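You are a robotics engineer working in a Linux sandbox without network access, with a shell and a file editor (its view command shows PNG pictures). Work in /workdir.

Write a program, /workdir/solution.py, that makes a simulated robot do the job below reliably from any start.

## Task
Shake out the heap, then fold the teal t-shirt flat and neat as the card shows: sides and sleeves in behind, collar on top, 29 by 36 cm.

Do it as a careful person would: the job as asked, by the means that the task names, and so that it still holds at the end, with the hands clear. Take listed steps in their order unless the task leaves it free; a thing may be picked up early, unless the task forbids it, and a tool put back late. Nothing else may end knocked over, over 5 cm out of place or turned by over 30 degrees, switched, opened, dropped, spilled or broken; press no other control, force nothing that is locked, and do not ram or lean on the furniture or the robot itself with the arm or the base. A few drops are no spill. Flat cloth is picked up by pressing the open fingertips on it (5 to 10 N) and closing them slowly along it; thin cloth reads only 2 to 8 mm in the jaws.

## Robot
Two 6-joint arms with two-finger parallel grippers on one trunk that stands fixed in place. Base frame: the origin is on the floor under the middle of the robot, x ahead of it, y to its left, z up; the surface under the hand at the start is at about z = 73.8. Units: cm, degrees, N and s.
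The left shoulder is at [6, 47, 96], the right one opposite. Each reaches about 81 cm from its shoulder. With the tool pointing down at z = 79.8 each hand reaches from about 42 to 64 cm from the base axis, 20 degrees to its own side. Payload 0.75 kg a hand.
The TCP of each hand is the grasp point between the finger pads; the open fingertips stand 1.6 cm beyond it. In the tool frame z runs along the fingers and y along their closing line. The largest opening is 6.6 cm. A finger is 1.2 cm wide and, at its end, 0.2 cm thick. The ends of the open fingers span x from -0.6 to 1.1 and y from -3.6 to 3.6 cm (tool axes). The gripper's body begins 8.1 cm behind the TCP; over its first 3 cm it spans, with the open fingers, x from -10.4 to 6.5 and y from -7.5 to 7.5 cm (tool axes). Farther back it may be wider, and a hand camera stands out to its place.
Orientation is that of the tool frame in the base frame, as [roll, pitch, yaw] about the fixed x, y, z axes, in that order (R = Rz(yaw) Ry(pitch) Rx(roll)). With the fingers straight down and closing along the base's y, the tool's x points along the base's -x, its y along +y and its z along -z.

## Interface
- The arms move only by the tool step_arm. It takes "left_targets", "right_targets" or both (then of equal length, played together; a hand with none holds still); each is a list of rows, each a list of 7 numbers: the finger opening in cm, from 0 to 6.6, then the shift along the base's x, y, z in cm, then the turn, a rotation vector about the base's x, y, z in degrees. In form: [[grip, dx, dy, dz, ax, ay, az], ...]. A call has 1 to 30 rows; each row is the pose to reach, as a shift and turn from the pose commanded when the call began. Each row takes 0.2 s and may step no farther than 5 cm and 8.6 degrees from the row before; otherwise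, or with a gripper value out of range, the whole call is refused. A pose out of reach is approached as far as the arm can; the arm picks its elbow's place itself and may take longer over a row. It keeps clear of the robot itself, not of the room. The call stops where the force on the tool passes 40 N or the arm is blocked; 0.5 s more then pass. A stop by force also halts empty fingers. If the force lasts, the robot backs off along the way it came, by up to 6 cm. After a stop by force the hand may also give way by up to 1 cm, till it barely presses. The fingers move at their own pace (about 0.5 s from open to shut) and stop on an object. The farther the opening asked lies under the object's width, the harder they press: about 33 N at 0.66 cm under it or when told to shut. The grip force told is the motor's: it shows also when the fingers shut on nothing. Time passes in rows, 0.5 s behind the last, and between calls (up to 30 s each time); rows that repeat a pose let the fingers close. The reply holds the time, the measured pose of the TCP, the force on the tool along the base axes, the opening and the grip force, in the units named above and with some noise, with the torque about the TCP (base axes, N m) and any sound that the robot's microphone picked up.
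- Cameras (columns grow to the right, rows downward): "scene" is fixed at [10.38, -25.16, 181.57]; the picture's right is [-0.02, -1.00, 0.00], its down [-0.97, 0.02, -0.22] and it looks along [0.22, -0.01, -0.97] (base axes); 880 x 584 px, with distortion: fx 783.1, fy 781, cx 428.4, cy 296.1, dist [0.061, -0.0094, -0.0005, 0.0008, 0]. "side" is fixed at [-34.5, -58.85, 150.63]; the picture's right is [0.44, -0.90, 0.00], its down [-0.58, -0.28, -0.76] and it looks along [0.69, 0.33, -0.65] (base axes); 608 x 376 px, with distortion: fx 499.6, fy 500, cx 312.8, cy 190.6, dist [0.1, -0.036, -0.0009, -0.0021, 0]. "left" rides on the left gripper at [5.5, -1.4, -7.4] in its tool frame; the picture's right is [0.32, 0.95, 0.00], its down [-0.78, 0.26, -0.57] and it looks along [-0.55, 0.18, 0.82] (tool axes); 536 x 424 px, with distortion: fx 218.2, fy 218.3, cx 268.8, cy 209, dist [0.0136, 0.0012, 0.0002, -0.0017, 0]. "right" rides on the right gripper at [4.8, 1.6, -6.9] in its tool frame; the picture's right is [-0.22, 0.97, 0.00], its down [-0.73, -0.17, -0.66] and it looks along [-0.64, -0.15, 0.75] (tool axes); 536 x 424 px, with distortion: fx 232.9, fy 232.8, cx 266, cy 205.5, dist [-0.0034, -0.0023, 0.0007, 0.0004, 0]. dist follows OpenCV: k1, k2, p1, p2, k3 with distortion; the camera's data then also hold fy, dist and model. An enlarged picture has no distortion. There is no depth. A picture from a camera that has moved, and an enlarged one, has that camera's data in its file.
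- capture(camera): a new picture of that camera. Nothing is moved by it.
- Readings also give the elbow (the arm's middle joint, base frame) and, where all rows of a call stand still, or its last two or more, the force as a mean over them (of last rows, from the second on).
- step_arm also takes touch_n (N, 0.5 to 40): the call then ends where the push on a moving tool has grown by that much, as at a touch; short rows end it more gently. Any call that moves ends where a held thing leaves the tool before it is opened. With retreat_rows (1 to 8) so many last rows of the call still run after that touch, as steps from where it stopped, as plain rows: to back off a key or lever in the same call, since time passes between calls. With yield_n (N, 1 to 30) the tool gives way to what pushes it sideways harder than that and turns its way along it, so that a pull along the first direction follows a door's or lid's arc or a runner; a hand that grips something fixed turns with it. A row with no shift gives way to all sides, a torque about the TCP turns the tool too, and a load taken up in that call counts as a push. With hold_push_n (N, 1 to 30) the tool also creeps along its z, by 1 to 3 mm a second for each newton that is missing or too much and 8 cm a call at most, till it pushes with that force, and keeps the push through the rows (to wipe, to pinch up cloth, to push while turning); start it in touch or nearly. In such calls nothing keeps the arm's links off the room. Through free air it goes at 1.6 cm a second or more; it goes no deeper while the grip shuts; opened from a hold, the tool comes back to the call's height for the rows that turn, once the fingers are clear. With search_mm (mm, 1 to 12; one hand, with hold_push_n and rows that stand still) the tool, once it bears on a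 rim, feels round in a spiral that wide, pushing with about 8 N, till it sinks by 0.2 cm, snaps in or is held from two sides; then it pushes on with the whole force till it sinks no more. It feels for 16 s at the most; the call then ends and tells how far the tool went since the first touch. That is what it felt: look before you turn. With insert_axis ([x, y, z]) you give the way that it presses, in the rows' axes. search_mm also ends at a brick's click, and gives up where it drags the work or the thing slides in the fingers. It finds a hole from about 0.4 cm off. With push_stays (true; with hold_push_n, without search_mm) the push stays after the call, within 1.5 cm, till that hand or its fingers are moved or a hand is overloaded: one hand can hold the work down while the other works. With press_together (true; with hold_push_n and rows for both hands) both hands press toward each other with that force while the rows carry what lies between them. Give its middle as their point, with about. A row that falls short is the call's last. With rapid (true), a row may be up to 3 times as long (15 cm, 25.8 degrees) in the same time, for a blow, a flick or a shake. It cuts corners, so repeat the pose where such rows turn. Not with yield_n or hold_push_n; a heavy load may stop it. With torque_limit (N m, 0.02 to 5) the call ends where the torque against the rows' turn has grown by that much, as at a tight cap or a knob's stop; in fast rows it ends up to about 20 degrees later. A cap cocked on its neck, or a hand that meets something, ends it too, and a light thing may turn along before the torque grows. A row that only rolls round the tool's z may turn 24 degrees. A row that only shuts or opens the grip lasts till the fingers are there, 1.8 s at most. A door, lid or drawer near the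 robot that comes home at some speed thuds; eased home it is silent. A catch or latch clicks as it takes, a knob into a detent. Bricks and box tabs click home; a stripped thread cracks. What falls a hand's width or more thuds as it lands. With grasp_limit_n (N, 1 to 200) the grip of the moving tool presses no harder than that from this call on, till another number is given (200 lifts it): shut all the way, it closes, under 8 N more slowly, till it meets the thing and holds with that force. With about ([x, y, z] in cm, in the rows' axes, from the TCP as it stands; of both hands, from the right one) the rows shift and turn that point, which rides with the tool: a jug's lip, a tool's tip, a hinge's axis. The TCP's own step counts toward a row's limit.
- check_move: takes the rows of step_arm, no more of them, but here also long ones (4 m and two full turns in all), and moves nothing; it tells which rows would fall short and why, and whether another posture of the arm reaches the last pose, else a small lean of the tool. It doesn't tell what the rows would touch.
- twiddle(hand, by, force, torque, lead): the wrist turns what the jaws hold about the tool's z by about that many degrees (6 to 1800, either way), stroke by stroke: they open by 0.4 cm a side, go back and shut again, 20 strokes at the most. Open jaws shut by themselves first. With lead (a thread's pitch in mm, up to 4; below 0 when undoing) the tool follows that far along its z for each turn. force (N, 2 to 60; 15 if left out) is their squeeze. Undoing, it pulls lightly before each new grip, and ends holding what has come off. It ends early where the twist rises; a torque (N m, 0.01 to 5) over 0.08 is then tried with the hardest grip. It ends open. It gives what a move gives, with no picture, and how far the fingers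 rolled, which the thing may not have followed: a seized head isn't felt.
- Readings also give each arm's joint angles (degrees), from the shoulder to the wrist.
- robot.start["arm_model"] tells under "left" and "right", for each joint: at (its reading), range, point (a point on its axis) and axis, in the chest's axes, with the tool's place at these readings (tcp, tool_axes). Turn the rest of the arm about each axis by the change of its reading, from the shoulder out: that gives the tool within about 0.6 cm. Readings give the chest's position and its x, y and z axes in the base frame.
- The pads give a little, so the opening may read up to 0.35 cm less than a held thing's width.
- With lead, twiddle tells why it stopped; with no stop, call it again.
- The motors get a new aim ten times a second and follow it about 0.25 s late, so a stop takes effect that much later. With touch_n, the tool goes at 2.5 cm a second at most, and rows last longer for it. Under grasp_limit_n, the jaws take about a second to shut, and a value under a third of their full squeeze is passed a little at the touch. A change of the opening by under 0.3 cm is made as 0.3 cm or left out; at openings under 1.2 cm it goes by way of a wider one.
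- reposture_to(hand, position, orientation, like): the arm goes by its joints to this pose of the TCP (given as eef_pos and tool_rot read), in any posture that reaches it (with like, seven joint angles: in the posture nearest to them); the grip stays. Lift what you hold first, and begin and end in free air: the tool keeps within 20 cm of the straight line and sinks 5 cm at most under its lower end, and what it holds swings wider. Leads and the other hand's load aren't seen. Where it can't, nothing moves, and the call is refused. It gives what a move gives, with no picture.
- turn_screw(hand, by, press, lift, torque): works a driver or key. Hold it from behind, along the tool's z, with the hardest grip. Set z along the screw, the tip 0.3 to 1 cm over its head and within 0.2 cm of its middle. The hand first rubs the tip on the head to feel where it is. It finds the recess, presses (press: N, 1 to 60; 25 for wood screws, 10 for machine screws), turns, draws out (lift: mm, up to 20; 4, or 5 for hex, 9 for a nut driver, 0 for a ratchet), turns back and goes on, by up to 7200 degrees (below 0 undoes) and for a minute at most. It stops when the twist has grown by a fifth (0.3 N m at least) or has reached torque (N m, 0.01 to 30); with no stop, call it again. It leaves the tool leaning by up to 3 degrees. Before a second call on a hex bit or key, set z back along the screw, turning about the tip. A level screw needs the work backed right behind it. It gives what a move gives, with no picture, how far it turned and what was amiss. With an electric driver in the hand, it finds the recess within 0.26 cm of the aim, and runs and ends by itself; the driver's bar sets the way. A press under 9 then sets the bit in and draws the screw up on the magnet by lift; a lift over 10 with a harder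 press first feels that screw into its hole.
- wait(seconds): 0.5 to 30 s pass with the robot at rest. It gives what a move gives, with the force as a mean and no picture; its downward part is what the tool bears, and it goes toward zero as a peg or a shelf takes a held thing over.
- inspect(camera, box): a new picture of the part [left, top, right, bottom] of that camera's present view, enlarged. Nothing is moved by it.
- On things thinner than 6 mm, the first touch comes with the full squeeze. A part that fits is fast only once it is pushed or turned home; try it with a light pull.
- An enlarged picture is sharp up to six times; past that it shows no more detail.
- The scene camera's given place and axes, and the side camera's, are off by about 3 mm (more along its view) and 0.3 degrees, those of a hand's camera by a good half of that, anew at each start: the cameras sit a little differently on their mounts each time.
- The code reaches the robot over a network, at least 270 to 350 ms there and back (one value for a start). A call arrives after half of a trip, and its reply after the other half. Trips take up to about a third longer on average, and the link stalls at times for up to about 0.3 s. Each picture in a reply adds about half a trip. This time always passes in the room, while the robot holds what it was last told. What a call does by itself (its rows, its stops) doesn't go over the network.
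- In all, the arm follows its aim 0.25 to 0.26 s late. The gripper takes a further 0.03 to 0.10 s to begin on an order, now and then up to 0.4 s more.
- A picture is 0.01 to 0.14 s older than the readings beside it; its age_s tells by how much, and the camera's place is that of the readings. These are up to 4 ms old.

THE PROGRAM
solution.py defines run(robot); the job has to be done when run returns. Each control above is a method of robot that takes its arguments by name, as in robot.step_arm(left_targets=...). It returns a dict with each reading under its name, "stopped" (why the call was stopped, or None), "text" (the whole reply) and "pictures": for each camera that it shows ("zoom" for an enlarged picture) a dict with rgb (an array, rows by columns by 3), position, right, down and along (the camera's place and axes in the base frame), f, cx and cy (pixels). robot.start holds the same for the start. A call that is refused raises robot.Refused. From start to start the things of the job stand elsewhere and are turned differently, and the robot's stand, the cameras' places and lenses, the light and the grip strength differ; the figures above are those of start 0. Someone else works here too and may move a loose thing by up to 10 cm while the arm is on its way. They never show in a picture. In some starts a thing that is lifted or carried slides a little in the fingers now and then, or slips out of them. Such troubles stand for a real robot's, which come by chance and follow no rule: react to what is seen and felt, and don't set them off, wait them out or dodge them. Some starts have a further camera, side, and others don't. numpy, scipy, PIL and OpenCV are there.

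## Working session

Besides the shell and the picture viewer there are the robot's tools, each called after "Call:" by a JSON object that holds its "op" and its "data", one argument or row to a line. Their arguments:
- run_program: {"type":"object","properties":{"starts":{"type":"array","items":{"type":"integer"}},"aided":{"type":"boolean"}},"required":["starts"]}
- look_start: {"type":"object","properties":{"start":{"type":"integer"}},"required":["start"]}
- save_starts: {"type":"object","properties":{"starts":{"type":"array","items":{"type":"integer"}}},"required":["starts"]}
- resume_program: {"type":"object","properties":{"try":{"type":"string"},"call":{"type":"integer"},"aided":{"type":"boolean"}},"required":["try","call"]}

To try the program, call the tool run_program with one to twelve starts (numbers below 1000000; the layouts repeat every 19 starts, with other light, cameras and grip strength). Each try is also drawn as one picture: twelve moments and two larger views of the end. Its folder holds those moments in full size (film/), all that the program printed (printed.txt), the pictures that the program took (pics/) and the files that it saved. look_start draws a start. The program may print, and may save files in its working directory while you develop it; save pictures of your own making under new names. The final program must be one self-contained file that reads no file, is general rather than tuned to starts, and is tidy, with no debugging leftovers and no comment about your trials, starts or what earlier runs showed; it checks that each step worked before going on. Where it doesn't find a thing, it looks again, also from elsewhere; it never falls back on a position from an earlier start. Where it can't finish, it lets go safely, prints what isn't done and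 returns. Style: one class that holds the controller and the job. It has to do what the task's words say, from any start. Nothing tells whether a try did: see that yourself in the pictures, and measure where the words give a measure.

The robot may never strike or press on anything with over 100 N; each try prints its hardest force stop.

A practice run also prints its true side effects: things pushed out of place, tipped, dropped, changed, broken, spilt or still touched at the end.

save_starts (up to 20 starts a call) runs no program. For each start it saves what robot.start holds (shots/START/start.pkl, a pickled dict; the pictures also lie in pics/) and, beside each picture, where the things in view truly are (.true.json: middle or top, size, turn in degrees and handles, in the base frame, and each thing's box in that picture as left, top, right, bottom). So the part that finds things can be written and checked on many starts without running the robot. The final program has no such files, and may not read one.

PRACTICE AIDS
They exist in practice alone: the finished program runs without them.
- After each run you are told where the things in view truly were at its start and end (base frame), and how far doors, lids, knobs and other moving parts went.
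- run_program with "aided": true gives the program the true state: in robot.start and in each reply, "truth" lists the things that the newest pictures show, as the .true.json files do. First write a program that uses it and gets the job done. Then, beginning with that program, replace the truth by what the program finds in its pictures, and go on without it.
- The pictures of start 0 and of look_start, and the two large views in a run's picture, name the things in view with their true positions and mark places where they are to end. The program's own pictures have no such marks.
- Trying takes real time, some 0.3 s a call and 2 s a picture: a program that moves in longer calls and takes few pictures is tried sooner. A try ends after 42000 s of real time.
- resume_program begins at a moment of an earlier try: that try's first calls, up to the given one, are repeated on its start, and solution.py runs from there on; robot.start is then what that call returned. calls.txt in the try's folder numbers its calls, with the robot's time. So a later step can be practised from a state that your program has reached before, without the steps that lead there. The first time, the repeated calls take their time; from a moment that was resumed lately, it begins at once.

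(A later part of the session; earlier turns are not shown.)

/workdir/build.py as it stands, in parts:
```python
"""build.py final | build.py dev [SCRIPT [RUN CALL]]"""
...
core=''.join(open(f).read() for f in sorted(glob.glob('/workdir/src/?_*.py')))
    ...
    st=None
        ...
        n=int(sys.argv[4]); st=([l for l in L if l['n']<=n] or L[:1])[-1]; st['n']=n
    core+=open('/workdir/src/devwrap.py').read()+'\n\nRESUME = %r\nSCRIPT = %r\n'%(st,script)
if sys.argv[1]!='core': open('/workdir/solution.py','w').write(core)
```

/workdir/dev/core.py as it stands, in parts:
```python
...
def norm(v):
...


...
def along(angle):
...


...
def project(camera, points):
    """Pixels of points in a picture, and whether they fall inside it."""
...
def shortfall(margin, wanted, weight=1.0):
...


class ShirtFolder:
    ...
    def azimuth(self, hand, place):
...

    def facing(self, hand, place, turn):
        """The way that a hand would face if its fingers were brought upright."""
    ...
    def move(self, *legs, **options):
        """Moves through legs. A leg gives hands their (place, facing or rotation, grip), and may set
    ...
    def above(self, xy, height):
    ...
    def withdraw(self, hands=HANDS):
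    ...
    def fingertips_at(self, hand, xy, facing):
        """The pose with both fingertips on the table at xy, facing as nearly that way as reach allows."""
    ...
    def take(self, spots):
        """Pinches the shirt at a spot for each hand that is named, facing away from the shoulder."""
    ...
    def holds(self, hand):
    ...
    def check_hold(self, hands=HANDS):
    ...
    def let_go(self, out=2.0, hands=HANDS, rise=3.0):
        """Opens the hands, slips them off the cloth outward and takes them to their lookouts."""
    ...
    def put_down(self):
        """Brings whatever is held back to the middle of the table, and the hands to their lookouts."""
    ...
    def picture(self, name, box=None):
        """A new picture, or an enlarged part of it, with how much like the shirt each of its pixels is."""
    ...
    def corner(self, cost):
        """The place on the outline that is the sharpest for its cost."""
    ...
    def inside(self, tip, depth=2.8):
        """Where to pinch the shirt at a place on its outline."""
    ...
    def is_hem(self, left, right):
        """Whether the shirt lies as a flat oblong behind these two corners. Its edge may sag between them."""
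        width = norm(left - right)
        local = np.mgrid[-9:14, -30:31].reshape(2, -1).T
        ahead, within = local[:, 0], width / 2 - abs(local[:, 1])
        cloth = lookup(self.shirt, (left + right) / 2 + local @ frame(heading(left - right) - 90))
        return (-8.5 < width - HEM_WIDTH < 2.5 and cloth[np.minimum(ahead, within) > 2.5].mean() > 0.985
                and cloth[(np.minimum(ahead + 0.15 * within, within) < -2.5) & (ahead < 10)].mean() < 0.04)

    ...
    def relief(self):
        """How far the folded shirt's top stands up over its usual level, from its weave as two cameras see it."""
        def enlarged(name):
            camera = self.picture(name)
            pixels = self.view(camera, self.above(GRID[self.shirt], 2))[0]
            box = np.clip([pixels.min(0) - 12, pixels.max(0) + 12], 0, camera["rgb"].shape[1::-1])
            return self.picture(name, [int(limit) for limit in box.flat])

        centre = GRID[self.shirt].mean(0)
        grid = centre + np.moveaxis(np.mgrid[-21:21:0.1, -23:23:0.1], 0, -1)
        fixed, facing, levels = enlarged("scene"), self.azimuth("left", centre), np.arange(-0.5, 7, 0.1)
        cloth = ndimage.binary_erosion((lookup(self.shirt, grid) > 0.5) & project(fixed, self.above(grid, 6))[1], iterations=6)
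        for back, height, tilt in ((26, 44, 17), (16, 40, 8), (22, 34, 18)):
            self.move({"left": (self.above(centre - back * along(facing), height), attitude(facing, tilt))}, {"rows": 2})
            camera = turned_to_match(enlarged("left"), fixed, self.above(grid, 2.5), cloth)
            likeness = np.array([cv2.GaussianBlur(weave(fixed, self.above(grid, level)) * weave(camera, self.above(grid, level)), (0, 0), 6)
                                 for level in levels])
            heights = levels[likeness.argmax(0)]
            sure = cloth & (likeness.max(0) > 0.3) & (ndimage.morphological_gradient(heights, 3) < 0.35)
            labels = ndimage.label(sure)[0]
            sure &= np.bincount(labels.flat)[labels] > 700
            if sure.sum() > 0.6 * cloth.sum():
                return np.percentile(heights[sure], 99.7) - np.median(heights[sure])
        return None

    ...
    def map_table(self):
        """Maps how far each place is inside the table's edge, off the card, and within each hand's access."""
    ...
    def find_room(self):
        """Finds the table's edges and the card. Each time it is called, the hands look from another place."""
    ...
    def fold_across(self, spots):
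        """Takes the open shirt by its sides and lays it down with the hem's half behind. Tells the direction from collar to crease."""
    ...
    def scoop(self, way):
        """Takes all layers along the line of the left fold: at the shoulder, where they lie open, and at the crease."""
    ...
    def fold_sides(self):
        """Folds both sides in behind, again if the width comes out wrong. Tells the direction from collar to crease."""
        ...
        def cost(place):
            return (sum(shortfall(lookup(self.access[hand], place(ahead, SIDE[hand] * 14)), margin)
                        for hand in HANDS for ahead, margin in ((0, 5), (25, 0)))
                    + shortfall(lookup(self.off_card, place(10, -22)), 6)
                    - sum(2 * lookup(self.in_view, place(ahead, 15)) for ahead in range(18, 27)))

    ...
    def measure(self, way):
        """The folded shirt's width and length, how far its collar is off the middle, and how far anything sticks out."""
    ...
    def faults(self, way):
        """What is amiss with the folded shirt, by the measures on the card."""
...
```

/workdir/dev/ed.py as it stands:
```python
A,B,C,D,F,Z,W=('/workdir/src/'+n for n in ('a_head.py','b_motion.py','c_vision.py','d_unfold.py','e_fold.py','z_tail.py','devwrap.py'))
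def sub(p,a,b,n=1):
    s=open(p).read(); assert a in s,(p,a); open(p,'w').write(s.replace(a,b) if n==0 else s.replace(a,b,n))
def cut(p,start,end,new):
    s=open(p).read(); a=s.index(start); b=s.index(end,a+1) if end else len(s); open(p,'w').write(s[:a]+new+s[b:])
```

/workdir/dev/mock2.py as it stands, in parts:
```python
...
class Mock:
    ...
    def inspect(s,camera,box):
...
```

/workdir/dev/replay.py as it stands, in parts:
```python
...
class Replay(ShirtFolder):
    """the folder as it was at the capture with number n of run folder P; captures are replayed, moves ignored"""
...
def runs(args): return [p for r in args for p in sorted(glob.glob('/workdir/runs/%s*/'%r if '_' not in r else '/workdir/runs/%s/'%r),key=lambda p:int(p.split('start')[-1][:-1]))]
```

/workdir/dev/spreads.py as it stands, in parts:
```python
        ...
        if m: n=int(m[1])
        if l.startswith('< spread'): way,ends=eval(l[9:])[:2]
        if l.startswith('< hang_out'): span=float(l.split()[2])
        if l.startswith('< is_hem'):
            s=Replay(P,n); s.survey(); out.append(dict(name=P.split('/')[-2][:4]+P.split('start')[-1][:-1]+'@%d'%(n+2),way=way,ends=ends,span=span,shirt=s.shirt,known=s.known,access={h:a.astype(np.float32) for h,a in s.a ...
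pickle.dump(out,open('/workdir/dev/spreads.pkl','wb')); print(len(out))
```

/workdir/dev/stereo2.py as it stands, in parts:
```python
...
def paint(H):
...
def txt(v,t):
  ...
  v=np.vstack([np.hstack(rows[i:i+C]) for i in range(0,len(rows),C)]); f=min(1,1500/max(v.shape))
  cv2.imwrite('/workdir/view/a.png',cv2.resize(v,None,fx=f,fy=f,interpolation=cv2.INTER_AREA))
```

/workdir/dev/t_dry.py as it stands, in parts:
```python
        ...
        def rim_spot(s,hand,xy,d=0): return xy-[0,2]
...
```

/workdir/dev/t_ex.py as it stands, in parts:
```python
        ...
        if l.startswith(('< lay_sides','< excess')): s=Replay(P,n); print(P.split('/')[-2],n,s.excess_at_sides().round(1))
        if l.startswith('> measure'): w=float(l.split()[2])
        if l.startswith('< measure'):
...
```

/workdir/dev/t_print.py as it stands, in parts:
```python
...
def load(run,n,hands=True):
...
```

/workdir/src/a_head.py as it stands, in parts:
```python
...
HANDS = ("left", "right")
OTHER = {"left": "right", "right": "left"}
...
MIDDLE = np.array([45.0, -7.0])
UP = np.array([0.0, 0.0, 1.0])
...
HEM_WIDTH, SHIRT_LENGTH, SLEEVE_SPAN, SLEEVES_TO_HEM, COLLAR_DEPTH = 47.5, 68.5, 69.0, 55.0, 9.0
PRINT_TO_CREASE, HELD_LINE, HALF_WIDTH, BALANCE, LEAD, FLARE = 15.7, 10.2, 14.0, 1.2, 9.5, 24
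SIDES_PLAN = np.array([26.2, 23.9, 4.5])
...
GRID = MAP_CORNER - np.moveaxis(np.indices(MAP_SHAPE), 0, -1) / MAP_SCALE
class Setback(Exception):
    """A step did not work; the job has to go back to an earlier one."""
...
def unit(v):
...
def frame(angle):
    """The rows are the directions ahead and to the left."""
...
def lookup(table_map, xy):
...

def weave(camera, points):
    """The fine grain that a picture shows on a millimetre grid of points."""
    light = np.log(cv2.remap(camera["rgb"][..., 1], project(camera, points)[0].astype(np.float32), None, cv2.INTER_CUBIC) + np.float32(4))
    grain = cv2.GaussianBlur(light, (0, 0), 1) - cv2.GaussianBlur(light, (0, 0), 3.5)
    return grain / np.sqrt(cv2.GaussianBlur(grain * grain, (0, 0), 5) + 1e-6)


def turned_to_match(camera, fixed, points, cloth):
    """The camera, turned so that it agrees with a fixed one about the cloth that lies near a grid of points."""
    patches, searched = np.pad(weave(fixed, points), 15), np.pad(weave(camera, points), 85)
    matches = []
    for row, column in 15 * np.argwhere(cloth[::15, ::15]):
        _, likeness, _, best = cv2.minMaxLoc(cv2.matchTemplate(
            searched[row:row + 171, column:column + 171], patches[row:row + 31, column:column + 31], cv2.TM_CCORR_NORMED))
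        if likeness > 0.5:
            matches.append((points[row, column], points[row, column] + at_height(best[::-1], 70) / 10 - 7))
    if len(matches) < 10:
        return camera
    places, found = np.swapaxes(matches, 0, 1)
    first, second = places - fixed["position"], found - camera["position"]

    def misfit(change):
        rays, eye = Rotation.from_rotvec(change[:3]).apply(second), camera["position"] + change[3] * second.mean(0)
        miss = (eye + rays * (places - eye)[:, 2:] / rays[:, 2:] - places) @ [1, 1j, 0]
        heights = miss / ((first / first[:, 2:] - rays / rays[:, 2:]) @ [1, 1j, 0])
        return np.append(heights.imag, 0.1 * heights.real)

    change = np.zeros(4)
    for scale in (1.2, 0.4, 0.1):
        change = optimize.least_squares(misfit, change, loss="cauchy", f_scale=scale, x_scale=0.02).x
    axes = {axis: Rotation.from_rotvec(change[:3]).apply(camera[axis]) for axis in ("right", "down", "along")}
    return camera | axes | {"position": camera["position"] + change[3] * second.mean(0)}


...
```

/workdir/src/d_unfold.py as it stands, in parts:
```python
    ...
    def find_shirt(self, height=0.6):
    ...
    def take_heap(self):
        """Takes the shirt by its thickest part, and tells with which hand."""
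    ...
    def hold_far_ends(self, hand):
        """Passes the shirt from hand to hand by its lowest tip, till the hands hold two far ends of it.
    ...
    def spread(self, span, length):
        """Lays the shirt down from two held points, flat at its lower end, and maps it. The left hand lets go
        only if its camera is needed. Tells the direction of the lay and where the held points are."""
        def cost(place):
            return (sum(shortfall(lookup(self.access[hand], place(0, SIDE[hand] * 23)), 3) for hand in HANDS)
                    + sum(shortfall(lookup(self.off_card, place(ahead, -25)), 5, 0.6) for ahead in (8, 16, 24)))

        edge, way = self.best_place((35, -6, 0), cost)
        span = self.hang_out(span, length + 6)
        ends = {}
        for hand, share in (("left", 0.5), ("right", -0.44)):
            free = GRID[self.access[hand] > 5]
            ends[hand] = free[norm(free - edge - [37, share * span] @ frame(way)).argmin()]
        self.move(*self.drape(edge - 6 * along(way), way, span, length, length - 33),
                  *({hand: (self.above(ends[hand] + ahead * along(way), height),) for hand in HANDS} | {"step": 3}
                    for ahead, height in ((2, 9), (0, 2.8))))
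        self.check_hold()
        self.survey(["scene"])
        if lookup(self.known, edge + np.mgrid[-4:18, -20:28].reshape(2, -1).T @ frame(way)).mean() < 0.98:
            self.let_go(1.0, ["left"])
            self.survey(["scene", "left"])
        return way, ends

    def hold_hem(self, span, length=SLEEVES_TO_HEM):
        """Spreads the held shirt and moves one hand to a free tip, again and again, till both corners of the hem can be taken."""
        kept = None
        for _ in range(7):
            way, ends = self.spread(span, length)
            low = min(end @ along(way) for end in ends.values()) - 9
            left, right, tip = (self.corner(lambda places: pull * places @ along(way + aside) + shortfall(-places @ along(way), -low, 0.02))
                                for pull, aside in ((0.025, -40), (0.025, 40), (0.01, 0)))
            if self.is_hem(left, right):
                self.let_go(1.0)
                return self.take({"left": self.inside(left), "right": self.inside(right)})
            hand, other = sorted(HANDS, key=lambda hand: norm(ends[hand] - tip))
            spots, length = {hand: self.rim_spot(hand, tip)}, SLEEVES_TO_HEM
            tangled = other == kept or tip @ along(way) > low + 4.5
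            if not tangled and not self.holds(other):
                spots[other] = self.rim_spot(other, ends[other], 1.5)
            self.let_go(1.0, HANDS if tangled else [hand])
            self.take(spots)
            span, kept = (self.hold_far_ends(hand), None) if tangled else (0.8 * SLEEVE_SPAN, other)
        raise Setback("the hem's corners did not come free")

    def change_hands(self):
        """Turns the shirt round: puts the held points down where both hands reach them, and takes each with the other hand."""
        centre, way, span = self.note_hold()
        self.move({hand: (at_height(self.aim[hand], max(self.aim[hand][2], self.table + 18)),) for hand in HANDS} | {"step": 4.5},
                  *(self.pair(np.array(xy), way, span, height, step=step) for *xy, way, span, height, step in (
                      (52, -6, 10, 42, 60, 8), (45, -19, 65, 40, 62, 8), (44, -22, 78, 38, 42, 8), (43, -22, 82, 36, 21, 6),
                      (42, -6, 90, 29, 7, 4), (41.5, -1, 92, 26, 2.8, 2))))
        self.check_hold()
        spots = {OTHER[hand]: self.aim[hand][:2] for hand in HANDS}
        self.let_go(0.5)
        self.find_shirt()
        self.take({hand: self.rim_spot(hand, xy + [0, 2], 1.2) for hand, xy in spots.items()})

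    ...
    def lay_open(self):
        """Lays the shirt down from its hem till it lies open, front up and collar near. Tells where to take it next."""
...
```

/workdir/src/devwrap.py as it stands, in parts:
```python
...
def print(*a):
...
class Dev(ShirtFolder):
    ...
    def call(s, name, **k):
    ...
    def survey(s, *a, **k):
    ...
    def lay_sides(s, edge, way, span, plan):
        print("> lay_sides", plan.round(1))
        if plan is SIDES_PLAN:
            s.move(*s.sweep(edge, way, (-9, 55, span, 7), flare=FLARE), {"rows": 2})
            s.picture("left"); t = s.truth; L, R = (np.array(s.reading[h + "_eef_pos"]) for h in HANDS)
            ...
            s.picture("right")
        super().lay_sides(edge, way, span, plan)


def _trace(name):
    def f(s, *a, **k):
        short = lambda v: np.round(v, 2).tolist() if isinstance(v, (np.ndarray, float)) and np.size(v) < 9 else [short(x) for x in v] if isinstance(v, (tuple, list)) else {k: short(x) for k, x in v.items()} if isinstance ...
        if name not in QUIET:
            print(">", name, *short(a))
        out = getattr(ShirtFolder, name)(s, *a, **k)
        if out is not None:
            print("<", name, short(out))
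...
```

```bash
cd /workdir/dev; cat > hm.py <<'E'
"""hm.py RUNNO...: the program's own height maps"""
from replay import *
import core,inspect,textwrap
src=textwrap.dedent(inspect.getsource(ShirtFolder.relief)).replace("        if sure.sum()","        self.H=np.where(sure,heights,np.nan); self.T=[cv2.remap(c['rgb'],project(c,self.above(grid,2.5))[0].astype(np.float32),None,cv2.INTER_CUBIC)[...,::-1] for c in (fixed,camera)]; self.K=likeness.max(0); self.cov=sure.sum()/cloth.sum()\n        if sure.sum()")
exec(src,vars(core)); Replay.relief=core.relief
from stereo2 import paint,txt
rows=[]; full='-f' in sys.argv
for P in runs([a for a in sys.argv[1:] if a[0]!='-']):
    L=open(P+'log.txt').read().split('\n')
    for i,l in enumerate(L):
        if l.startswith('> measure'):
            n=int(L[i+1].split()[0][1:]); s=Replay(P,n)
            try: m=s.measure(float(l.split()[2])); r=s.relief()
            except Exception as e: print(P,n,repr(e)); continue
            f=lambda a:a[::-1,::-1].copy()
            rows.append(np.hstack([txt(f(s.T[0]),'%s@%d %s'%(P.split('start')[-1][:-1],n,np.round(m,1)))]+[f(s.T[1]),f(cv2.applyColorMap(np.clip(s.K*255,0,255).astype(np.uint8),2))]*full+[txt(f(paint(s.H)),'med %.1f cov %.2f up %.1f top %.1f'%(np.nanmedian(s.H),s.cov,r or -1,s.truth['top_z']-s.table if s.truth else 0))]))
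C=1 if full else 3 if len(rows)>8 else 2
while len(rows)%C: rows.append(rows[0]*0)
v=np.vstack([np.hstack(rows[i:i+C]) for i in range(0,len(rows),C)]); f=min(1,1900/max(v.shape))
cv2.imwrite('/workdir/view/a.png',cv2.resize(v,None,fx=f,fy=f,interpolation=cv2.INTER_AREA))
E
python3 hm.py -f 056_start45 056_start51 056_start43; sed -i 's/s=Replay(P,n); s.survey();/s=Replay(P,n); s.survey(["scene"]+["left"]*os.path.exists(P+"cap_%03d_left.pkl"%(n+1)));/' spreads.py;  python3 spreads.py 044 056; cat > t_hem.py <<'E'
from replay import *
s=Replay('/workdir/runs/056_start41/',10)
for d in pickle.load(open('spreads.pkl','rb')):
    s.shirt,s.known,way,ends=d['shirt'],d['known'],d['way'],d['ends']
    low=min(np.array(e)@along(way) for e in ends.values())-9
    l,r=(s.corner(lambda p:.025*p@along(way+a)+shortfall(-p@along(way),-low,.02)) for a in(-40,40))
    H=np.array(d['truth']['own_corners'])[:2,:2]; e=min(max(norm(H-[l,r])),max(norm(H-[r,l])))
    if e<9 or s.is_hem(l,r): print(d['name'],round(e,1),round(norm(l-r),1),s.is_hem(l,r),np.round([low+9-p@along(way) for p in (l,r)]))
E
python3 t_hem.py
```

```text
81
044_9@75 1.5 39.9 True [17. 25.]
044_14@66 0.6 45.3 True [28. 28.]
044_16@51 0.9 47.1 True [22. 22.]
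044_17@77 1.0 45.7 True [18. 26.]
044_22@72 1.3 45.7 True [21. 24.]
044_24@96 0.9 42.3 True [15.  7.]
044_34@55 1.4 45.6 True [15. 16.]
056_41@67 0.9 46.8 True [25. 24.]
056_41@130 2.9 42.8 True [24. 23.]
056_41@203 30.5 47.7 True [23. 26.]
056_41@259 1.3 46.0 True [25. 25.]
056_41@302 1.1 45.0 True [19. 18.]
056_42@52 1.2 46.8 True [20. 15.]
056_43@64 1.1 45.6 True [30. 26.]
056_45@145 0.9 45.0 True [19. 21.]
056_46@55 41.3 47.6 True [4. 5.]
056_46@86 0.9 47.3 True [15. 15.]
056_48@83 0.9 47.1 True [18. 18.]
056_48@140 2.2 38.9 False [20. 20.]
056_48@190 2.3 46.6 True [23. 22.]
056_49@81 1.5 44.8 True [22. 20.]
056_50@67 4.6 43.0 True [32. 28.]
056_51@74 1.3 46.5 True [21. 17.]
```

View /workdir/view/a.png

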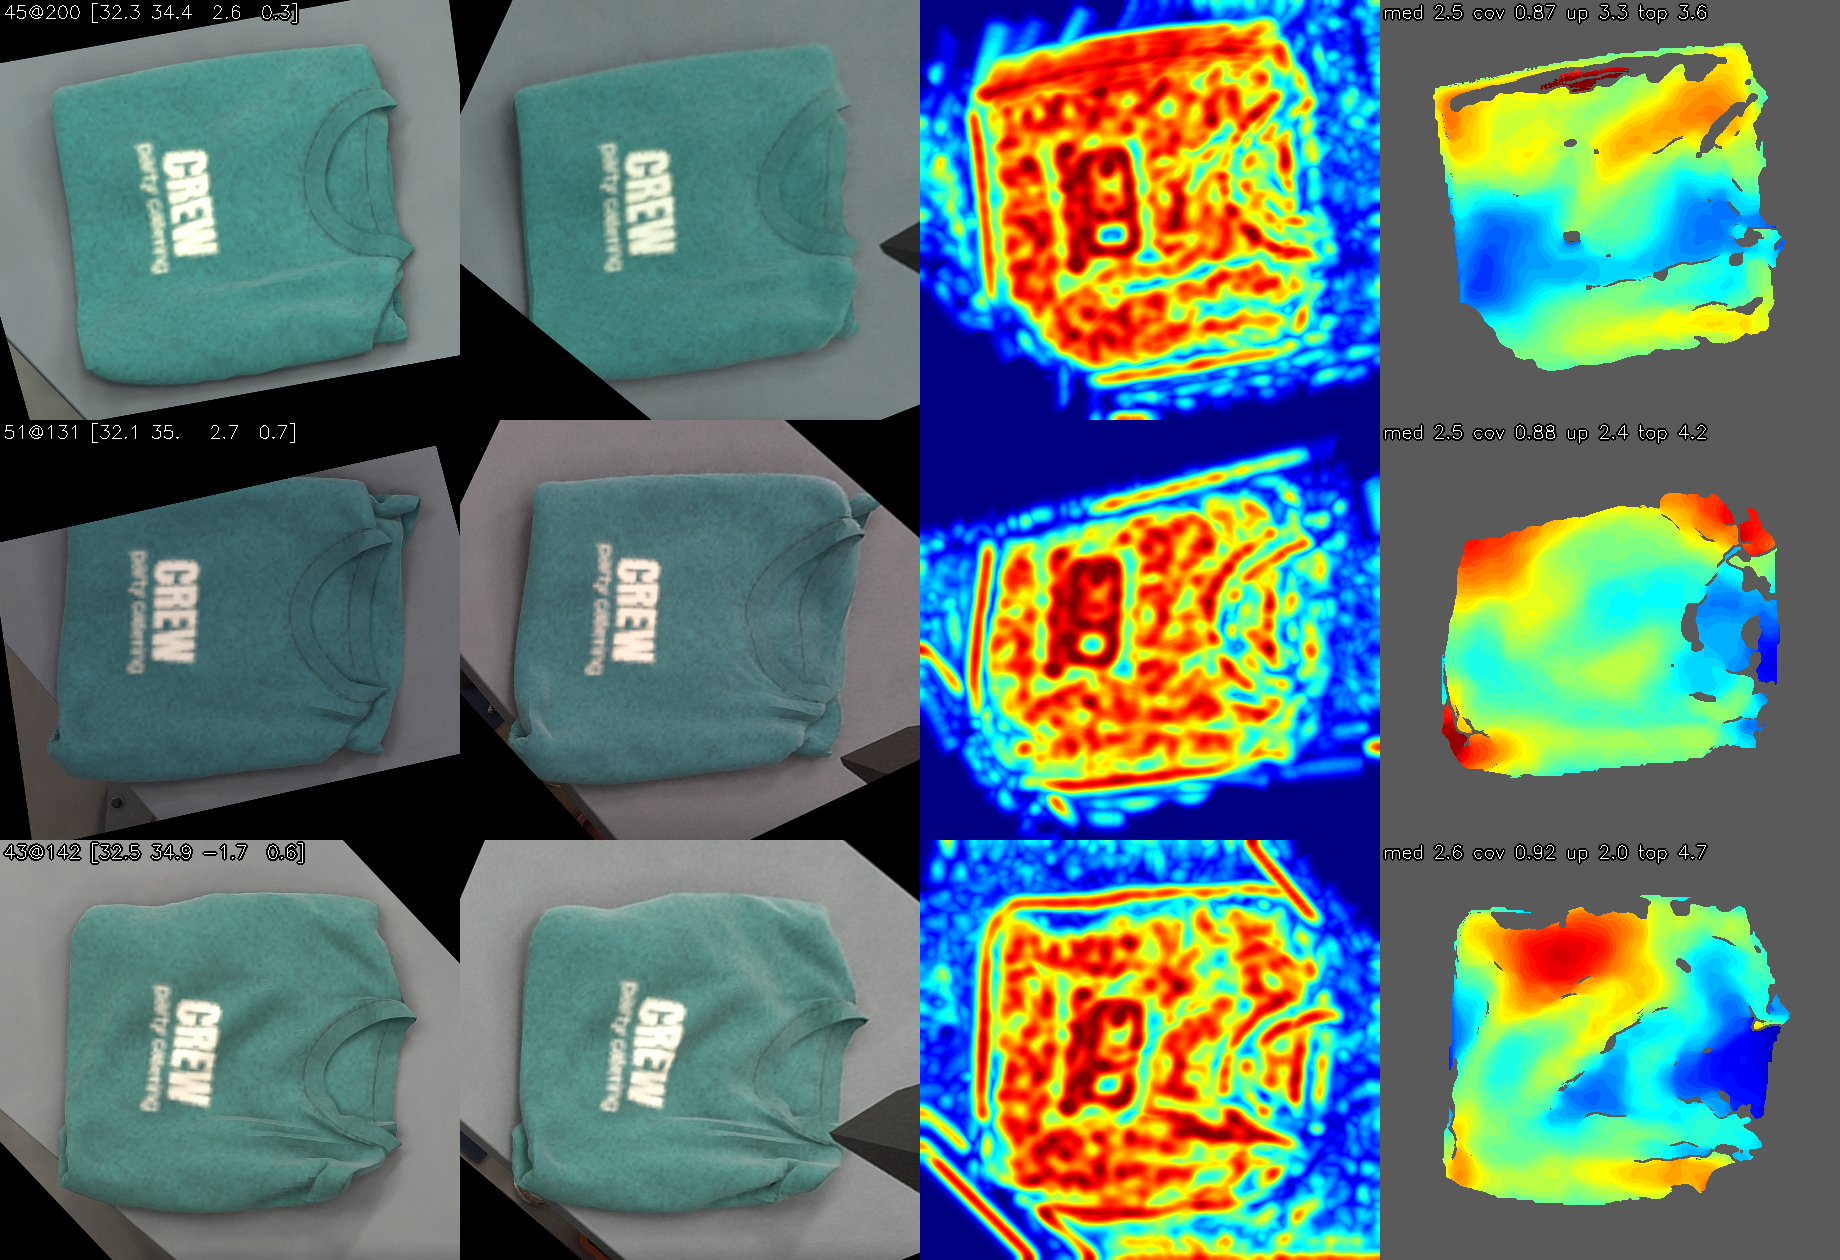

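```bash
cd /workdir; cat > dev/e22.py <<'E'
from ed import *
cut(A,'def weave(','def turned_to_match(','''def weave(camera, points):
    """The fine grain of the cloth that a picture shows on a millimetre grid of points."""
    pixels = project(camera, points)[0].astype(np.float32)
    light = np.log(cv2.remap(camera["rgb"][..., 1], pixels, None, cv2.INTER_CUBIC) + np.float32(4))
    grain = cv2.GaussianBlur(light, (0, 0), 1) - cv2.GaussianBlur(light, (0, 0), 3.5)
    grain *= cv2.erode(cv2.remap(camera["cloth"], pixels, None, cv2.INTER_NEAREST), np.ones((11, 11)))
    return grain / np.sqrt(cv2.GaussianBlur(grain * grain, (0, 0), 5) + 1e-6)


''')
sub(C,'''            return self.picture(name, [int(limit) for limit in box.flat])
''','''            camera = self.picture(name, [int(limit) for limit in box.flat])
            return camera | {"cloth": ndimage.binary_fill_holes(camera["teal"] > 0.5).astype(np.uint8)}
''')
sub(C,'-8.5 < width','-9.5 < width')
sub(A,'10.2, 14.0,','10.2, 13.9,')
sub(D,'Tells the direction of the lay and where the held points are.','Tells the direction of the lay, the taut span and where the held points are.')
sub(D,'        return way, ends\n','        return way, span, ends\n')
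cut(D,'    def hold_hem(','    def change_hands(','''    def take_beside(self, hand, end, tip):
        """Takes two corners that both lie on one hand's side: that hand first brings the tip over for the other."""
        self.let_go(1.0)
        self.take({hand: self.rim_spot(hand, tip)})
        spot = MIDDLE - [3, 0]
        self.move(*({hand: (self.above(spot, height), self.azimuth(hand, spot)), "step": 4} for height in (8, 2.8)))
        self.check_hold([hand])
        self.let_go(0, [hand])
        self.find_shirt()
        self.take({hand: self.rim_spot(hand, end + 3 * unit(spot - end)), OTHER[hand]: self.rim_spot(OTHER[hand], spot, 2.0)})

    def hold_hem(self, span, length=SLEEVES_TO_HEM):
        """Spreads the held shirt and moves one hand to a free tip, again and again, till both corners of the hem can be taken."""
        kept = None
        for _ in range(6):
            way, span, ends = self.spread(span, length)
            low = min(end @ along(way) for end in ends.values()) - 9
            left, right, tip = (self.corner(lambda places: pull * places @ along(way + aside) + shortfall(-places @ along(way), -low, 0.02))
                                for pull, aside in ((0.025, -40), (0.025, 40), (0.01, 0)))
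            if self.is_hem(left, right) and (left + right) / 2 @ along(way) < low:
                self.let_go(1.0)
                return self.take({"left": self.inside(left), "right": self.inside(right)})
            hand, other = sorted(HANDS, key=lambda hand: norm(ends[hand] - tip))
            # While one hand keeps the collar, the hem's two corners take turns as the free tip beside the other hand.
            if other == kept and span > SHIRT_LENGTH - 2:
                return self.take_beside(hand, ends[hand], tip)
            spots, length = {hand: self.rim_spot(hand, tip)}, SLEEVES_TO_HEM
            tangled = tip @ along(way) > low + 4.5
            if not tangled and not self.holds(other):
                spots[other] = self.rim_spot(other, ends[other], 1.5)
            self.let_go(1.0, HANDS if tangled else [hand])
            self.take(spots)
            span, kept = (self.hold_far_ends(hand), None) if tangled else (0.8 * SLEEVE_SPAN, other)
        raise Setback("the hem's corners did not come free")

''')
E
cd dev; python3 e22.py; cd ..; python3 build.py core; cd dev; sed -i 's/way,ends=eval(l\[9:\])\[:2\]/way,*_,ends=eval(l[9:])/' spreads.py; time python3 hm.py 044 056; cat t_dry.py | head -60
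```

```text
/workdir/runs/044_start17/ 136 ValueError('True is not in list')
import sys,glob,os,time,runpy; sys.path.insert(0,'/workdir/dev')
import mock2, numpy as np
os.makedirs('/tmp/mock',exist_ok=True); os.chdir('/tmp/mock'); os.system('rm -f *')
G=runpy.run_path('/workdir/solution.py'); globals().update({k:v for k,v in G.items() if k[0]!='_' and k!='print'})
ROOMS={1:((47,-2),(53.6,-35,35)),13:((40,-.5),(44.3,-44.4,35)),15:((37,0),(32.3,-45,45)),5:((49,.5),(43.6,-36.9,44)),9:((46,-1),(31.8,-36.9,68.6)),35:((43,1.5),(56.8,-40,26)),0:((39,2),(47,-46,40))}
for k,(edge,card) in ROOMS.items():
    class T(Dev):
        def best_place(s,*a):
            s.bp=super().best_place(*a); out.append((s.bp[0].tolist(),float(s.bp[1]))); return s.bp
        def survey(s,*a,**k): s.shirt=s.known=s.lettering=np.ones(MAP_SHAPE,bool)
        def rim_spot(s,hand,xy,d=0): return xy-[0,2]
        def offset_seen(s,hand,xy): return np.zeros(2)
        def find_print(s,way):
            s.k+=1
            return (s.bp[0]+(19 if s.k<2 else -16.5)*along(s.bp[1]),s.bp[1])
        def reach_of_cloth(s,start,way):
            d=abs(wrap(way-s.bp[1])); return 16.5 if d<10 else 17 if d>170 else 24
    out=[]; s=T(mock2.Mock('0')); s.k=0; p0=[18,0]+edge[1]*along(edge[0]-90); s.edges,s.card=[np.append(p0+d,edge[0]-a) for d,a in ((0,0),(67*along(edge[0]),90),(68*along(edge[0]-90),180))],np.array(card); s.map_table(); s.move(*s.withdraw())
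    s.look_closely('right',np.array([40,10.])); s.move(*s.withdraw()); s.look_closely('left',np.array([31,-12.])); s.move(*s.withdraw())
    s.find_tip=lambda h: s.aim[OTHER[h]][:2]-[27,0]; s.inside=lambda t:t; s.picture=lambda n:dict(s.robot.pics['scene'],teal=np.ones((999,999)),**{k:np.array(s.robot.pics['scene'][k]) for k in ('position','right','down','along')})
    s.pinch({'right':(np.array([36,-12.]),45.)})
    for h,L in (('right',45),('left',75),('right',75)): s.dangle(h); out.append((s.aim[h]-[0,0,s.table]).round().tolist()); s.take_lowest(h,L)
    s.put_down()
    s.take({'left':np.array([70,33.]),'right':np.array([40,-20.])})
    way,ends=s.spread(62,55); out.append([e.tolist() for e in ends.values()])
    s.let_go(1.,['left']); s.take({'left':np.array([40,5.])})
    s.change_hands(); s.spread(58,55); s.let_go(1.,['right']); s.take({'right':np.array([50,-20.])}); s.spread(55,55); s.let_go(1.)
    s.take({h:s.bp[0]+[2,21.5*SIDE[h]]@frame(s.bp[1]) for h in HANDS})
    s.tension=lambda: 10*(norm(s.aim['left']-s.aim['right'])>46)
    s.scoop(s.fold_across(s.lay_open())); s.k+=1; s.fold_sides()
    print(k,out,round(s.reading['clock']))
real	0m31.276s
user	0m32.095s
sys	0m2.041s
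```

View /workdir/view/a.png

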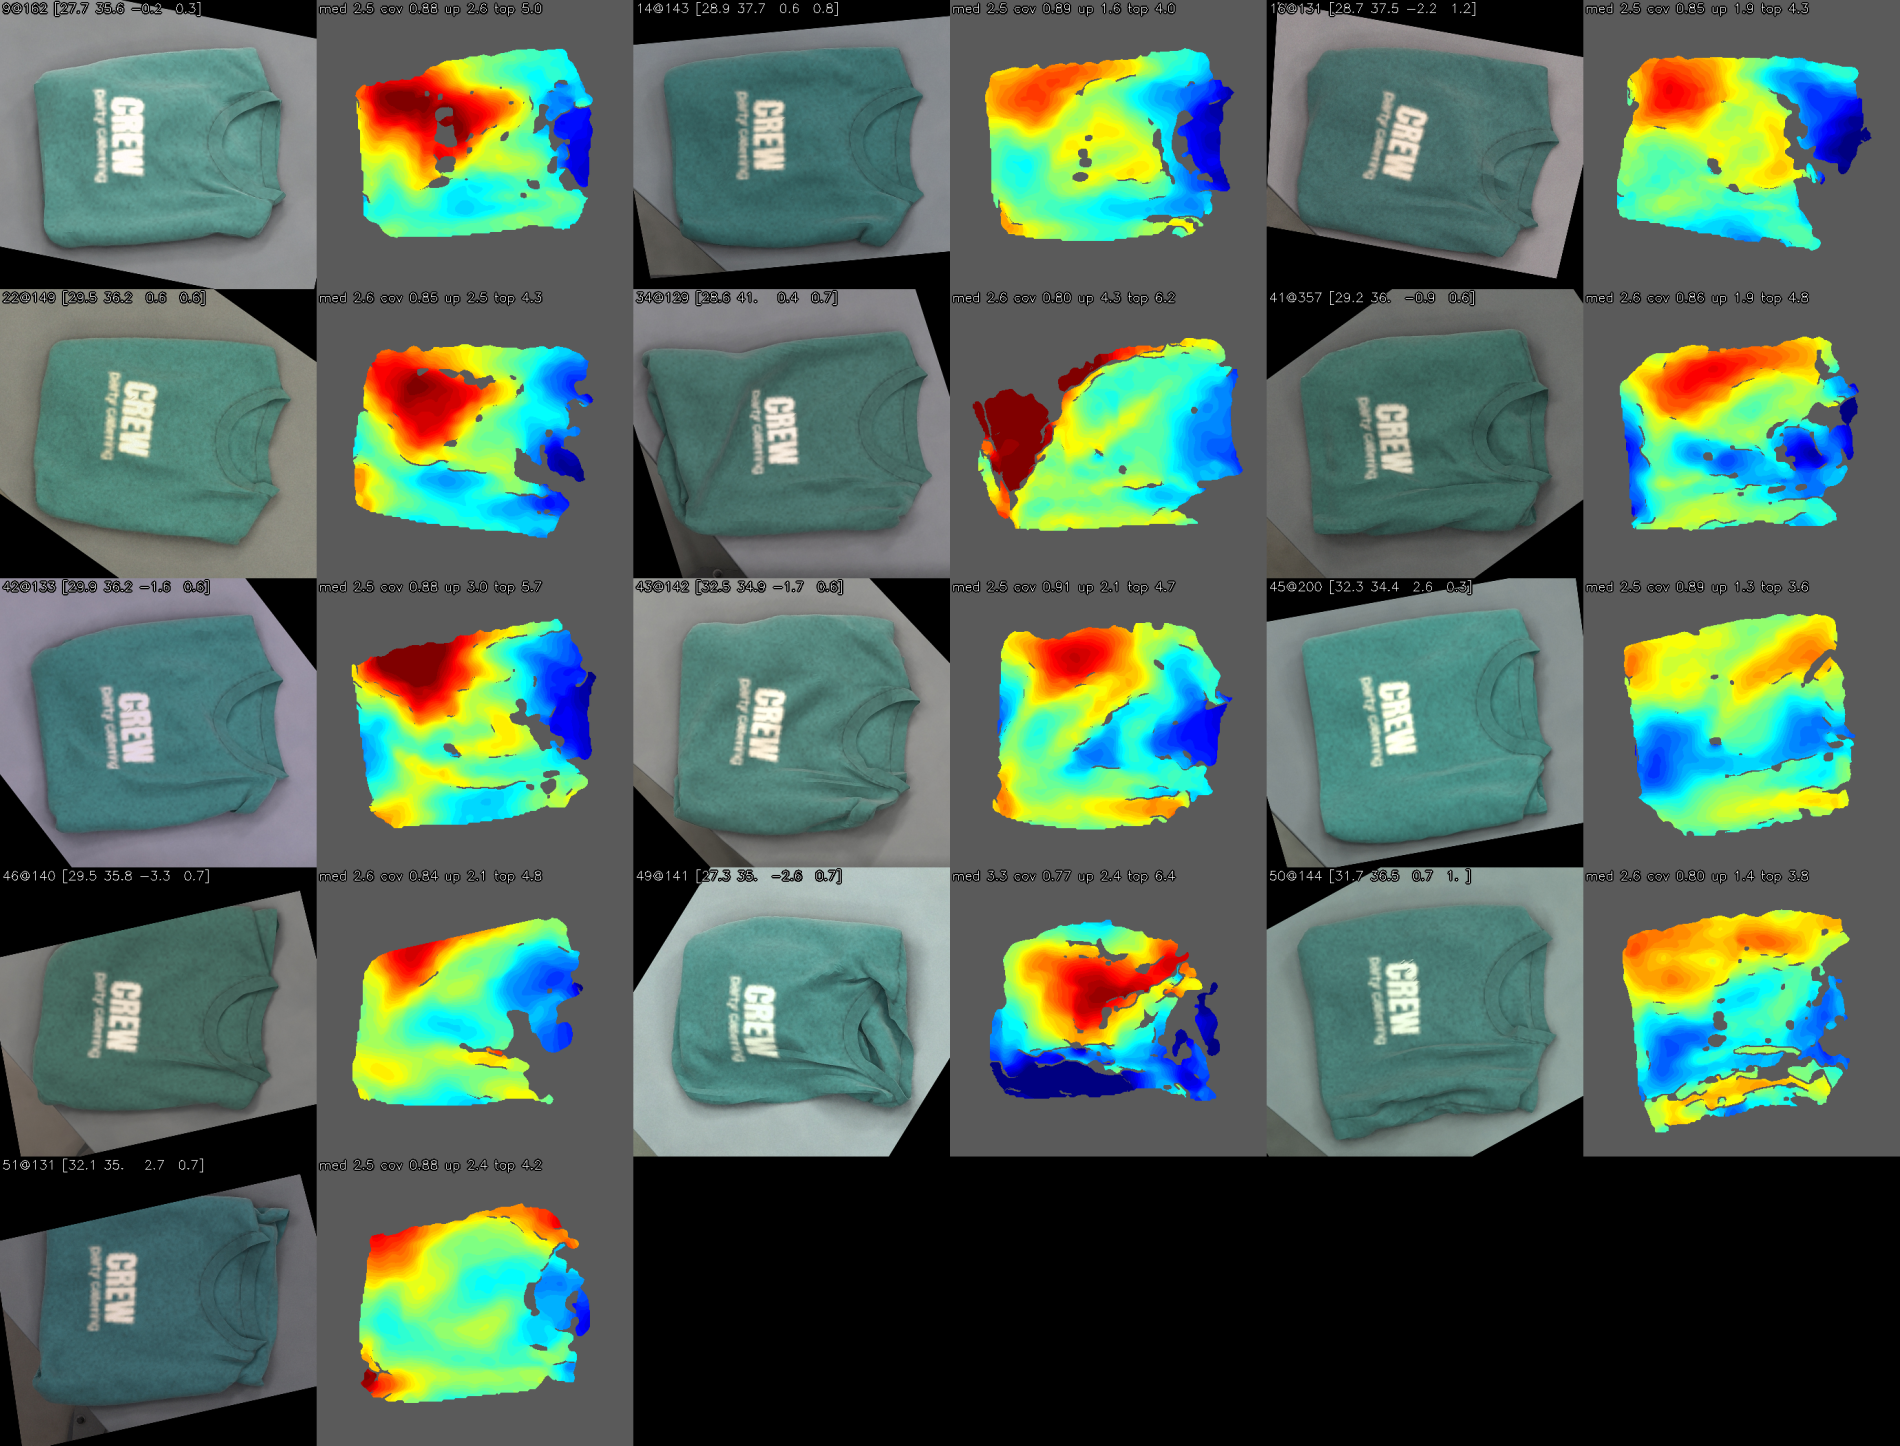

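```bash
cd /workdir; python3 - <<'E'
import sys; sys.path.insert(0,'dev')
from ed import *
sub('build.py',"    core+=open('/workdir/src/devwrap.py')","""    core=core.replace("return np.percentile(heights[sure], 99.7)","self.peak = np.median(grid[sure & (heights >= np.percentile(heights[sure], 99))], 0); return np.percentile(heights[sure], 99.7)")
    core+=open('/workdir/src/devwrap.py')""")
sub(W,'''        super().lay_sides(edge, way, span, plan)
''','''        super().lay_sides(edge, way, span, plan)
        if "side" in s.robot.start["pictures"]:
            print("  SNAP")
            pts = s.above(edge + np.array([[-8, 21], [-8, -21], [33, 21], [33, -21]]) @ frame(way), 2)
            for name in ("scene", "side"):
                cam = {k: np.asarray(v) if isinstance(v, list) else v for k, v in s.robot.start["pictures"][name].items()}
                px = project(cam, pts)[0]; H, W = cam["rgb"].shape[:2]
                with contextlib.suppress(s.robot.Refused):
                    s.call("inspect", camera=name, box=[int(v) for v in np.clip([*px.min(0), *px.max(0)], 0, [W, H, W, H])])
''')
sub('dev/t_dry.py',"way,ends=s.spread(62,55); out.append([e.tolist() for e in ends.values()])","""way,_,ends=s.spread(62,55); out.append([e.tolist() for e in ends.values()])
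    s.take_beside('left',ends['left'],np.array([55,17.])); s.spread(60,55); s.take_beside('right',ends['right'],np.array([55,-25.])); s.spread(60,55)""")
sub('dev/t_dry.py',"s.map_table(); s.move","s.map_table(); s.in_view=GRID[...,0]+.2*GRID[...,1]<(56 if k<10 else 99); s.find_collar=lambda o,w:o-15*along(w); s.excess_at_sides=lambda:np.array([2,2,2.])*(-1)**k; s.move")
E
cat > dev/s_full.py <<'E'
def pat(s):
    xy = s.peak; hand = max(HANDS, key=lambda h: lookup(s.access[h], xy)); s.move(*s.withdraw())
    for i, d in enumerate(([0, 0], [2.5, 0], [-2.5, 0])):
        place, turn = s.fingertips_at(hand, xy + d, s.azimuth(hand, xy))
        if not i: s.move({hand: (place + 22 * UP, s.facing(hand, place, turn), 3.5)})
        s.move({hand: (place + 9 * UP, turn, 3.5), "step": 4}, {hand: (place + 0.2 * UP, turn), "step": 1.7}, {"rows": 3})
        s.move({hand: (place + 10 * UP, turn), "step": 3})
    s.move(*s.withdraw()); s.find_shirt(1.3); print("PAT", s.relief()); s.move(*s.withdraw())
s.find_room()
while True:
    try:
        s.put_down(); s.hold_hem(s.hold_far_ends(s.take_heap())); s.scoop(s.fold_across(s.lay_open())); f = s.faults(s.fold_sides())
        print("END", f, round(s.truth["top_z"] - s.table, 1), round(s.reading["clock"]))
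        if "a part stands up" in f and not hasattr(s, "patted"):
            s.patted = 1; pat(s); print("TOP", round(s.truth["top_z"] - s.table, 1))
        if s.reading["clock"] > 430:
            break
    except Setback as e:
        import traceback
        print("SET", round(s.reading["clock"]), str(e)[:70], [f.name for f in traceback.extract_tb(e.__traceback__) if f.name not in ("f", "move", "play", "check_hold")][1:])
        s.survey(["scene"])
        if s.reading["clock"] > 430:
            s.put_down()
            break
E
python3 build.py dev dev/s_full.py; timeout 550 python3 dev/t_dry.py 2>&1 | cut -c1-330 | tail -20
```

```text
1 [[34.0, -9.0, 82.0], [34.0, 9.0, 82.0], [34.0, -9.0, 82.0], ([37.0, -5.0], -4.0), [[70.25, 32.0], [67.75, -24.0]], ([37.0, -5.0], -4.0), ([37.0, -5.0], -4.0), ([37.0, -5.0], -4.0), ([37.0, -5.0], -4.0), ([26.0, -5.0], 6.0), ([64.0, 1.0], 16.0), ([31.0, -12.0], 4.0)] 598
13 [[34.0, -9.0, 82.0], [36.0, 7.0, 80.0], [34.0, -9.0, 82.0], ([38.0, -10.0], -6.0), [[69.25, 28.25], [63.5, -40.75]], ([38.0, -10.0], -6.0), ([38.0, -10.0], -6.0), ([38.0, -10.0], -6.0), ([38.0, -10.0], -6.0), ([27.0, -10.0], 8.0), ([65.0, -2.0], 18.0), ([35.0, -9.0], -4.0)] 594
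15 [[34.0, -9.0, 82.0], [36.0, 6.0, 79.0], [34.0, -9.0, 82.0], ([39.0, -12.0], -4.0), [[69.25, 28.25], [66.25, -40.0]], ([39.0, -12.0], -4.0), ([39.0, -12.0], -4.0), ([39.0, -12.0], -4.0), ([39.0, -12.0], -4.0), ([27.0, -10.0], 8.0), ([65.0, -3.0], 18.0), ([35.0, -9.0], -4.0)] 595
5 [[34.0, -9.0, 82.0], [34.0, 8.0, 82.0], [34.0, -9.0, 82.0], ([38.0, -7.0], -2.0), [[70.25, 32.0], [70.0, -33.75]], ([38.0, -7.0], -2.0), ([38.0, -7.0], -2.0), ([38.0, -7.0], -2.0), ([38.0, -7.0], -2.0), ([27.0, -9.0], 8.0), ([65.0, -1.0], 16.0), ([31.0, -10.0], 2.0)] 596
9 [[34.0, -9.0, 82.0], [34.0, 9.0, 82.0], [34.0, -9.0, 82.0], ([39.0, -4.0], -6.0), [[70.25, 32.0], [66.0, -36.5]], ([39.0, -4.0], -6.0), ([39.0, -4.0], -6.0), ([39.0, -4.0], -6.0), ([39.0, -4.0], -6.0), ([27.0, -10.0], 8.0), ([65.0, 0.0], 16.0), ([31.0, -12.0], 4.0)] 594
35 [[34.0, -9.0, 82.0], [37.0, 7.0, 79.0], [34.0, -9.0, 82.0], ([40.0, -9.0], -6.0), [[69.75, 30.0], [69.5, -29.25]], ([40.0, -9.0], -6.0), ([40.0, -9.0], -6.0), ([40.0, -9.0], -6.0), ([40.0, -9.0], -6.0), ([27.0, -10.0], 8.0), ([65.0, -3.0], 18.0), ([35.0, -9.0], -4.0)] 598
0 [[34.0, -9.0, 82.0], [38.0, 5.0, 77.0], [34.0, -9.0, 82.0], ([40.0, -12.0], -6.0), [[69.0, 27.5], [66.5, -41.75]], ([40.0, -12.0], -6.0), ([40.0, -12.0], -6.0), ([40.0, -12.0], -6.0), ([40.0, -12.0], -6.0), ([27.0, -10.0], 8.0), ([65.0, -4.0], 20.0), ([32.0, -15.0], 6.0)] 596
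```

```bash
cd /workdir; python3 - <<'E'
import sys; sys.path.insert(0,'dev')
from ed import *
sub(F,"                    + shortfall(lookup(self.off_card, place(10, -22)), 6)\n","                    + shortfall(lookup(self.off_card, place(10, -22)), 6) + shortfall(lookup(self.on_table, place(-7, 18)), 1.5)\n")
E
python3 build.py dev dev/s_full.py; timeout 550 python3 dev/t_dry.py 2>&1 | rev | cut -c1-60 | rev | tail -20; rm -rf src_057; cp -r src src_057
```

```text
bash: rev: command not found
bash: rev: command not found
```

Call:
{"op": "run_program", "data": {
  "starts": [52,53,54,55,56,57,58,59,60,61,62,63],
  "aided": true
}}

```text
start 52: the simulator could not run this start; take another

start 53: the simulator could not run this start; take another

start 54: the simulator could not run this start; take another

start 55: the simulator could not run this start; take another

start 56: the program ran to its end; ended at 460 s after 221 calls; force stops 0; side effects: none; picture: runs/057_start56/film.png
truly, at the start (base frame, cm): teal t-shirt middle [38.6, -6.7, 78.0], its own corners (two of the hem, then the upper outer ends) [[32.0, 0.0, 74.0], [40.8, -6.3, 73.8], [23.9, -8.6, 74.8], [38.8, 2.4, 73.7]], the middle of its top edge [43.2, -17.1, 74.1], 12% lying open; folding card middle [40.8, -60.4, 83.4], turned -145.0 degrees
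truly, at the end (base frame, cm): teal t-shirt middle [44.8, -2.6, 77.8], its own corners (two of the hem, then the upper outer ends) [[37.9, -0.7, 73.8], [54.5, 4.0, 73.8], [43.5, -9.9, 73.7], [46.9, -11.3, 74.7]], the middle of its top edge [49.8, -10.5, 77.2], 13% lying open; folding card middle [40.8, -60.4, 83.4], turned -145.0 degrees
END [] 5.1 351
SET 449 the shirt's corners lie out of reach ['hold_hem', 'take']

start 57: the simulator could not run this start; take another

start 58: the simulator could not run this start; take another

start 59: the simulator could not run this start; take another

start 60: the simulator could not run this start; take another

start 61: the simulator could not run this start; take another

start 62: the simulator could not run this start; take another

start 63: the simulator could not run this start; take another
```

```bash
cd /workdir; ls -d runs/057*; for d in runs/057*; do echo $d $(ls $d | wc -l) $(grep "^#" $d/log.txt 2>/dev/null | tail -1 | cut -c1-60); done; df -h /workdir | tail -1; du -sh runs; timeout 500 python3 dev/t_dry.py 2>&1 | grep -o ".\{60\}$"
```

```text
runs/057_start52
runs/057_start53
runs/057_start54
runs/057_start55
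runs/057_start56
runs/057_start57
runs/057_start58
runs/057_start59
runs/057_start60
runs/057_start61
runs/057_start62
runs/057_start63
runs/057_start52 98 #242 step_arm 64/8899 t=512.6 | l [54.0 -2.7 79.4] e[0.0 0.3
runs/057_start53 103 #247 step_arm 26/8881 t=511.2 | l [68.9 27.9 75.9] e[-0.4 -0
runs/057_start54 87 #216 scene 1/8876
runs/057_start55 99 #250 right 10/8883
runs/057_start56 99 #221 step_arm 89/8407 t=460.2 | r [47.7 -52.3 117.2] e[-0.3
runs/057_start57 91 #212 step_arm 30/8871 t=452.4 | r [45.8 -5.2 77.2] e[-0.4 -0
runs/057_start58 89 #227 step_arm 92/8865 t=456.7 | r [29.9 -14.4 75.5] e[0.3 -0
runs/057_start59 69 #197 step_arm 121/8870 t=461.1 | l [57.6 18.5 77.0] e[-0.7 -
runs/057_start60 87 #228 step_arm 17/8868 t=493.2 | l [55.5 18.4 143.3] e[1.5 -1
runs/057_start61 99 #235 step_arm 79/8899 t=493.0 | l [54.2 -3.6 76.5] e[0.3 0.1
runs/057_start62 96 #232 step_arm 50/8856 t=486.1 | l [52.2 22.5 76.3] e[0.1 -0.
runs/057_start63 107 #239 step_arm 32/8872 t=481.9 | r [33.5 10.3 76.9] e[-0.1 -0
/dev/vda        252G  4.9G   77G   6% /
2.8G	runs
 -5.0], 6.0), ([64.0, 1.0], 16.0), ([31.0, -12.0], 4.0)] 598
0.0], 8.0), ([65.0, -2.0], 18.0), ([35.0, -10.0], -4.0)] 594
0.0], 8.0), ([65.0, -3.0], 18.0), ([35.0, -12.0], -2.0)] 595
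9.0], 8.0), ([65.0, -1.0], 16.0), ([34.0, -15.0], 14.0)] 596
-10.0], 8.0), ([65.0, 0.0], 16.0), ([31.0, -12.0], 0.0)] 594
0.0], 8.0), ([65.0, -3.0], 18.0), ([36.0, -11.0], -2.0)] 598
0.0], 8.0), ([65.0, -4.0], 20.0), ([33.0, -17.0], 12.0)] 596
```

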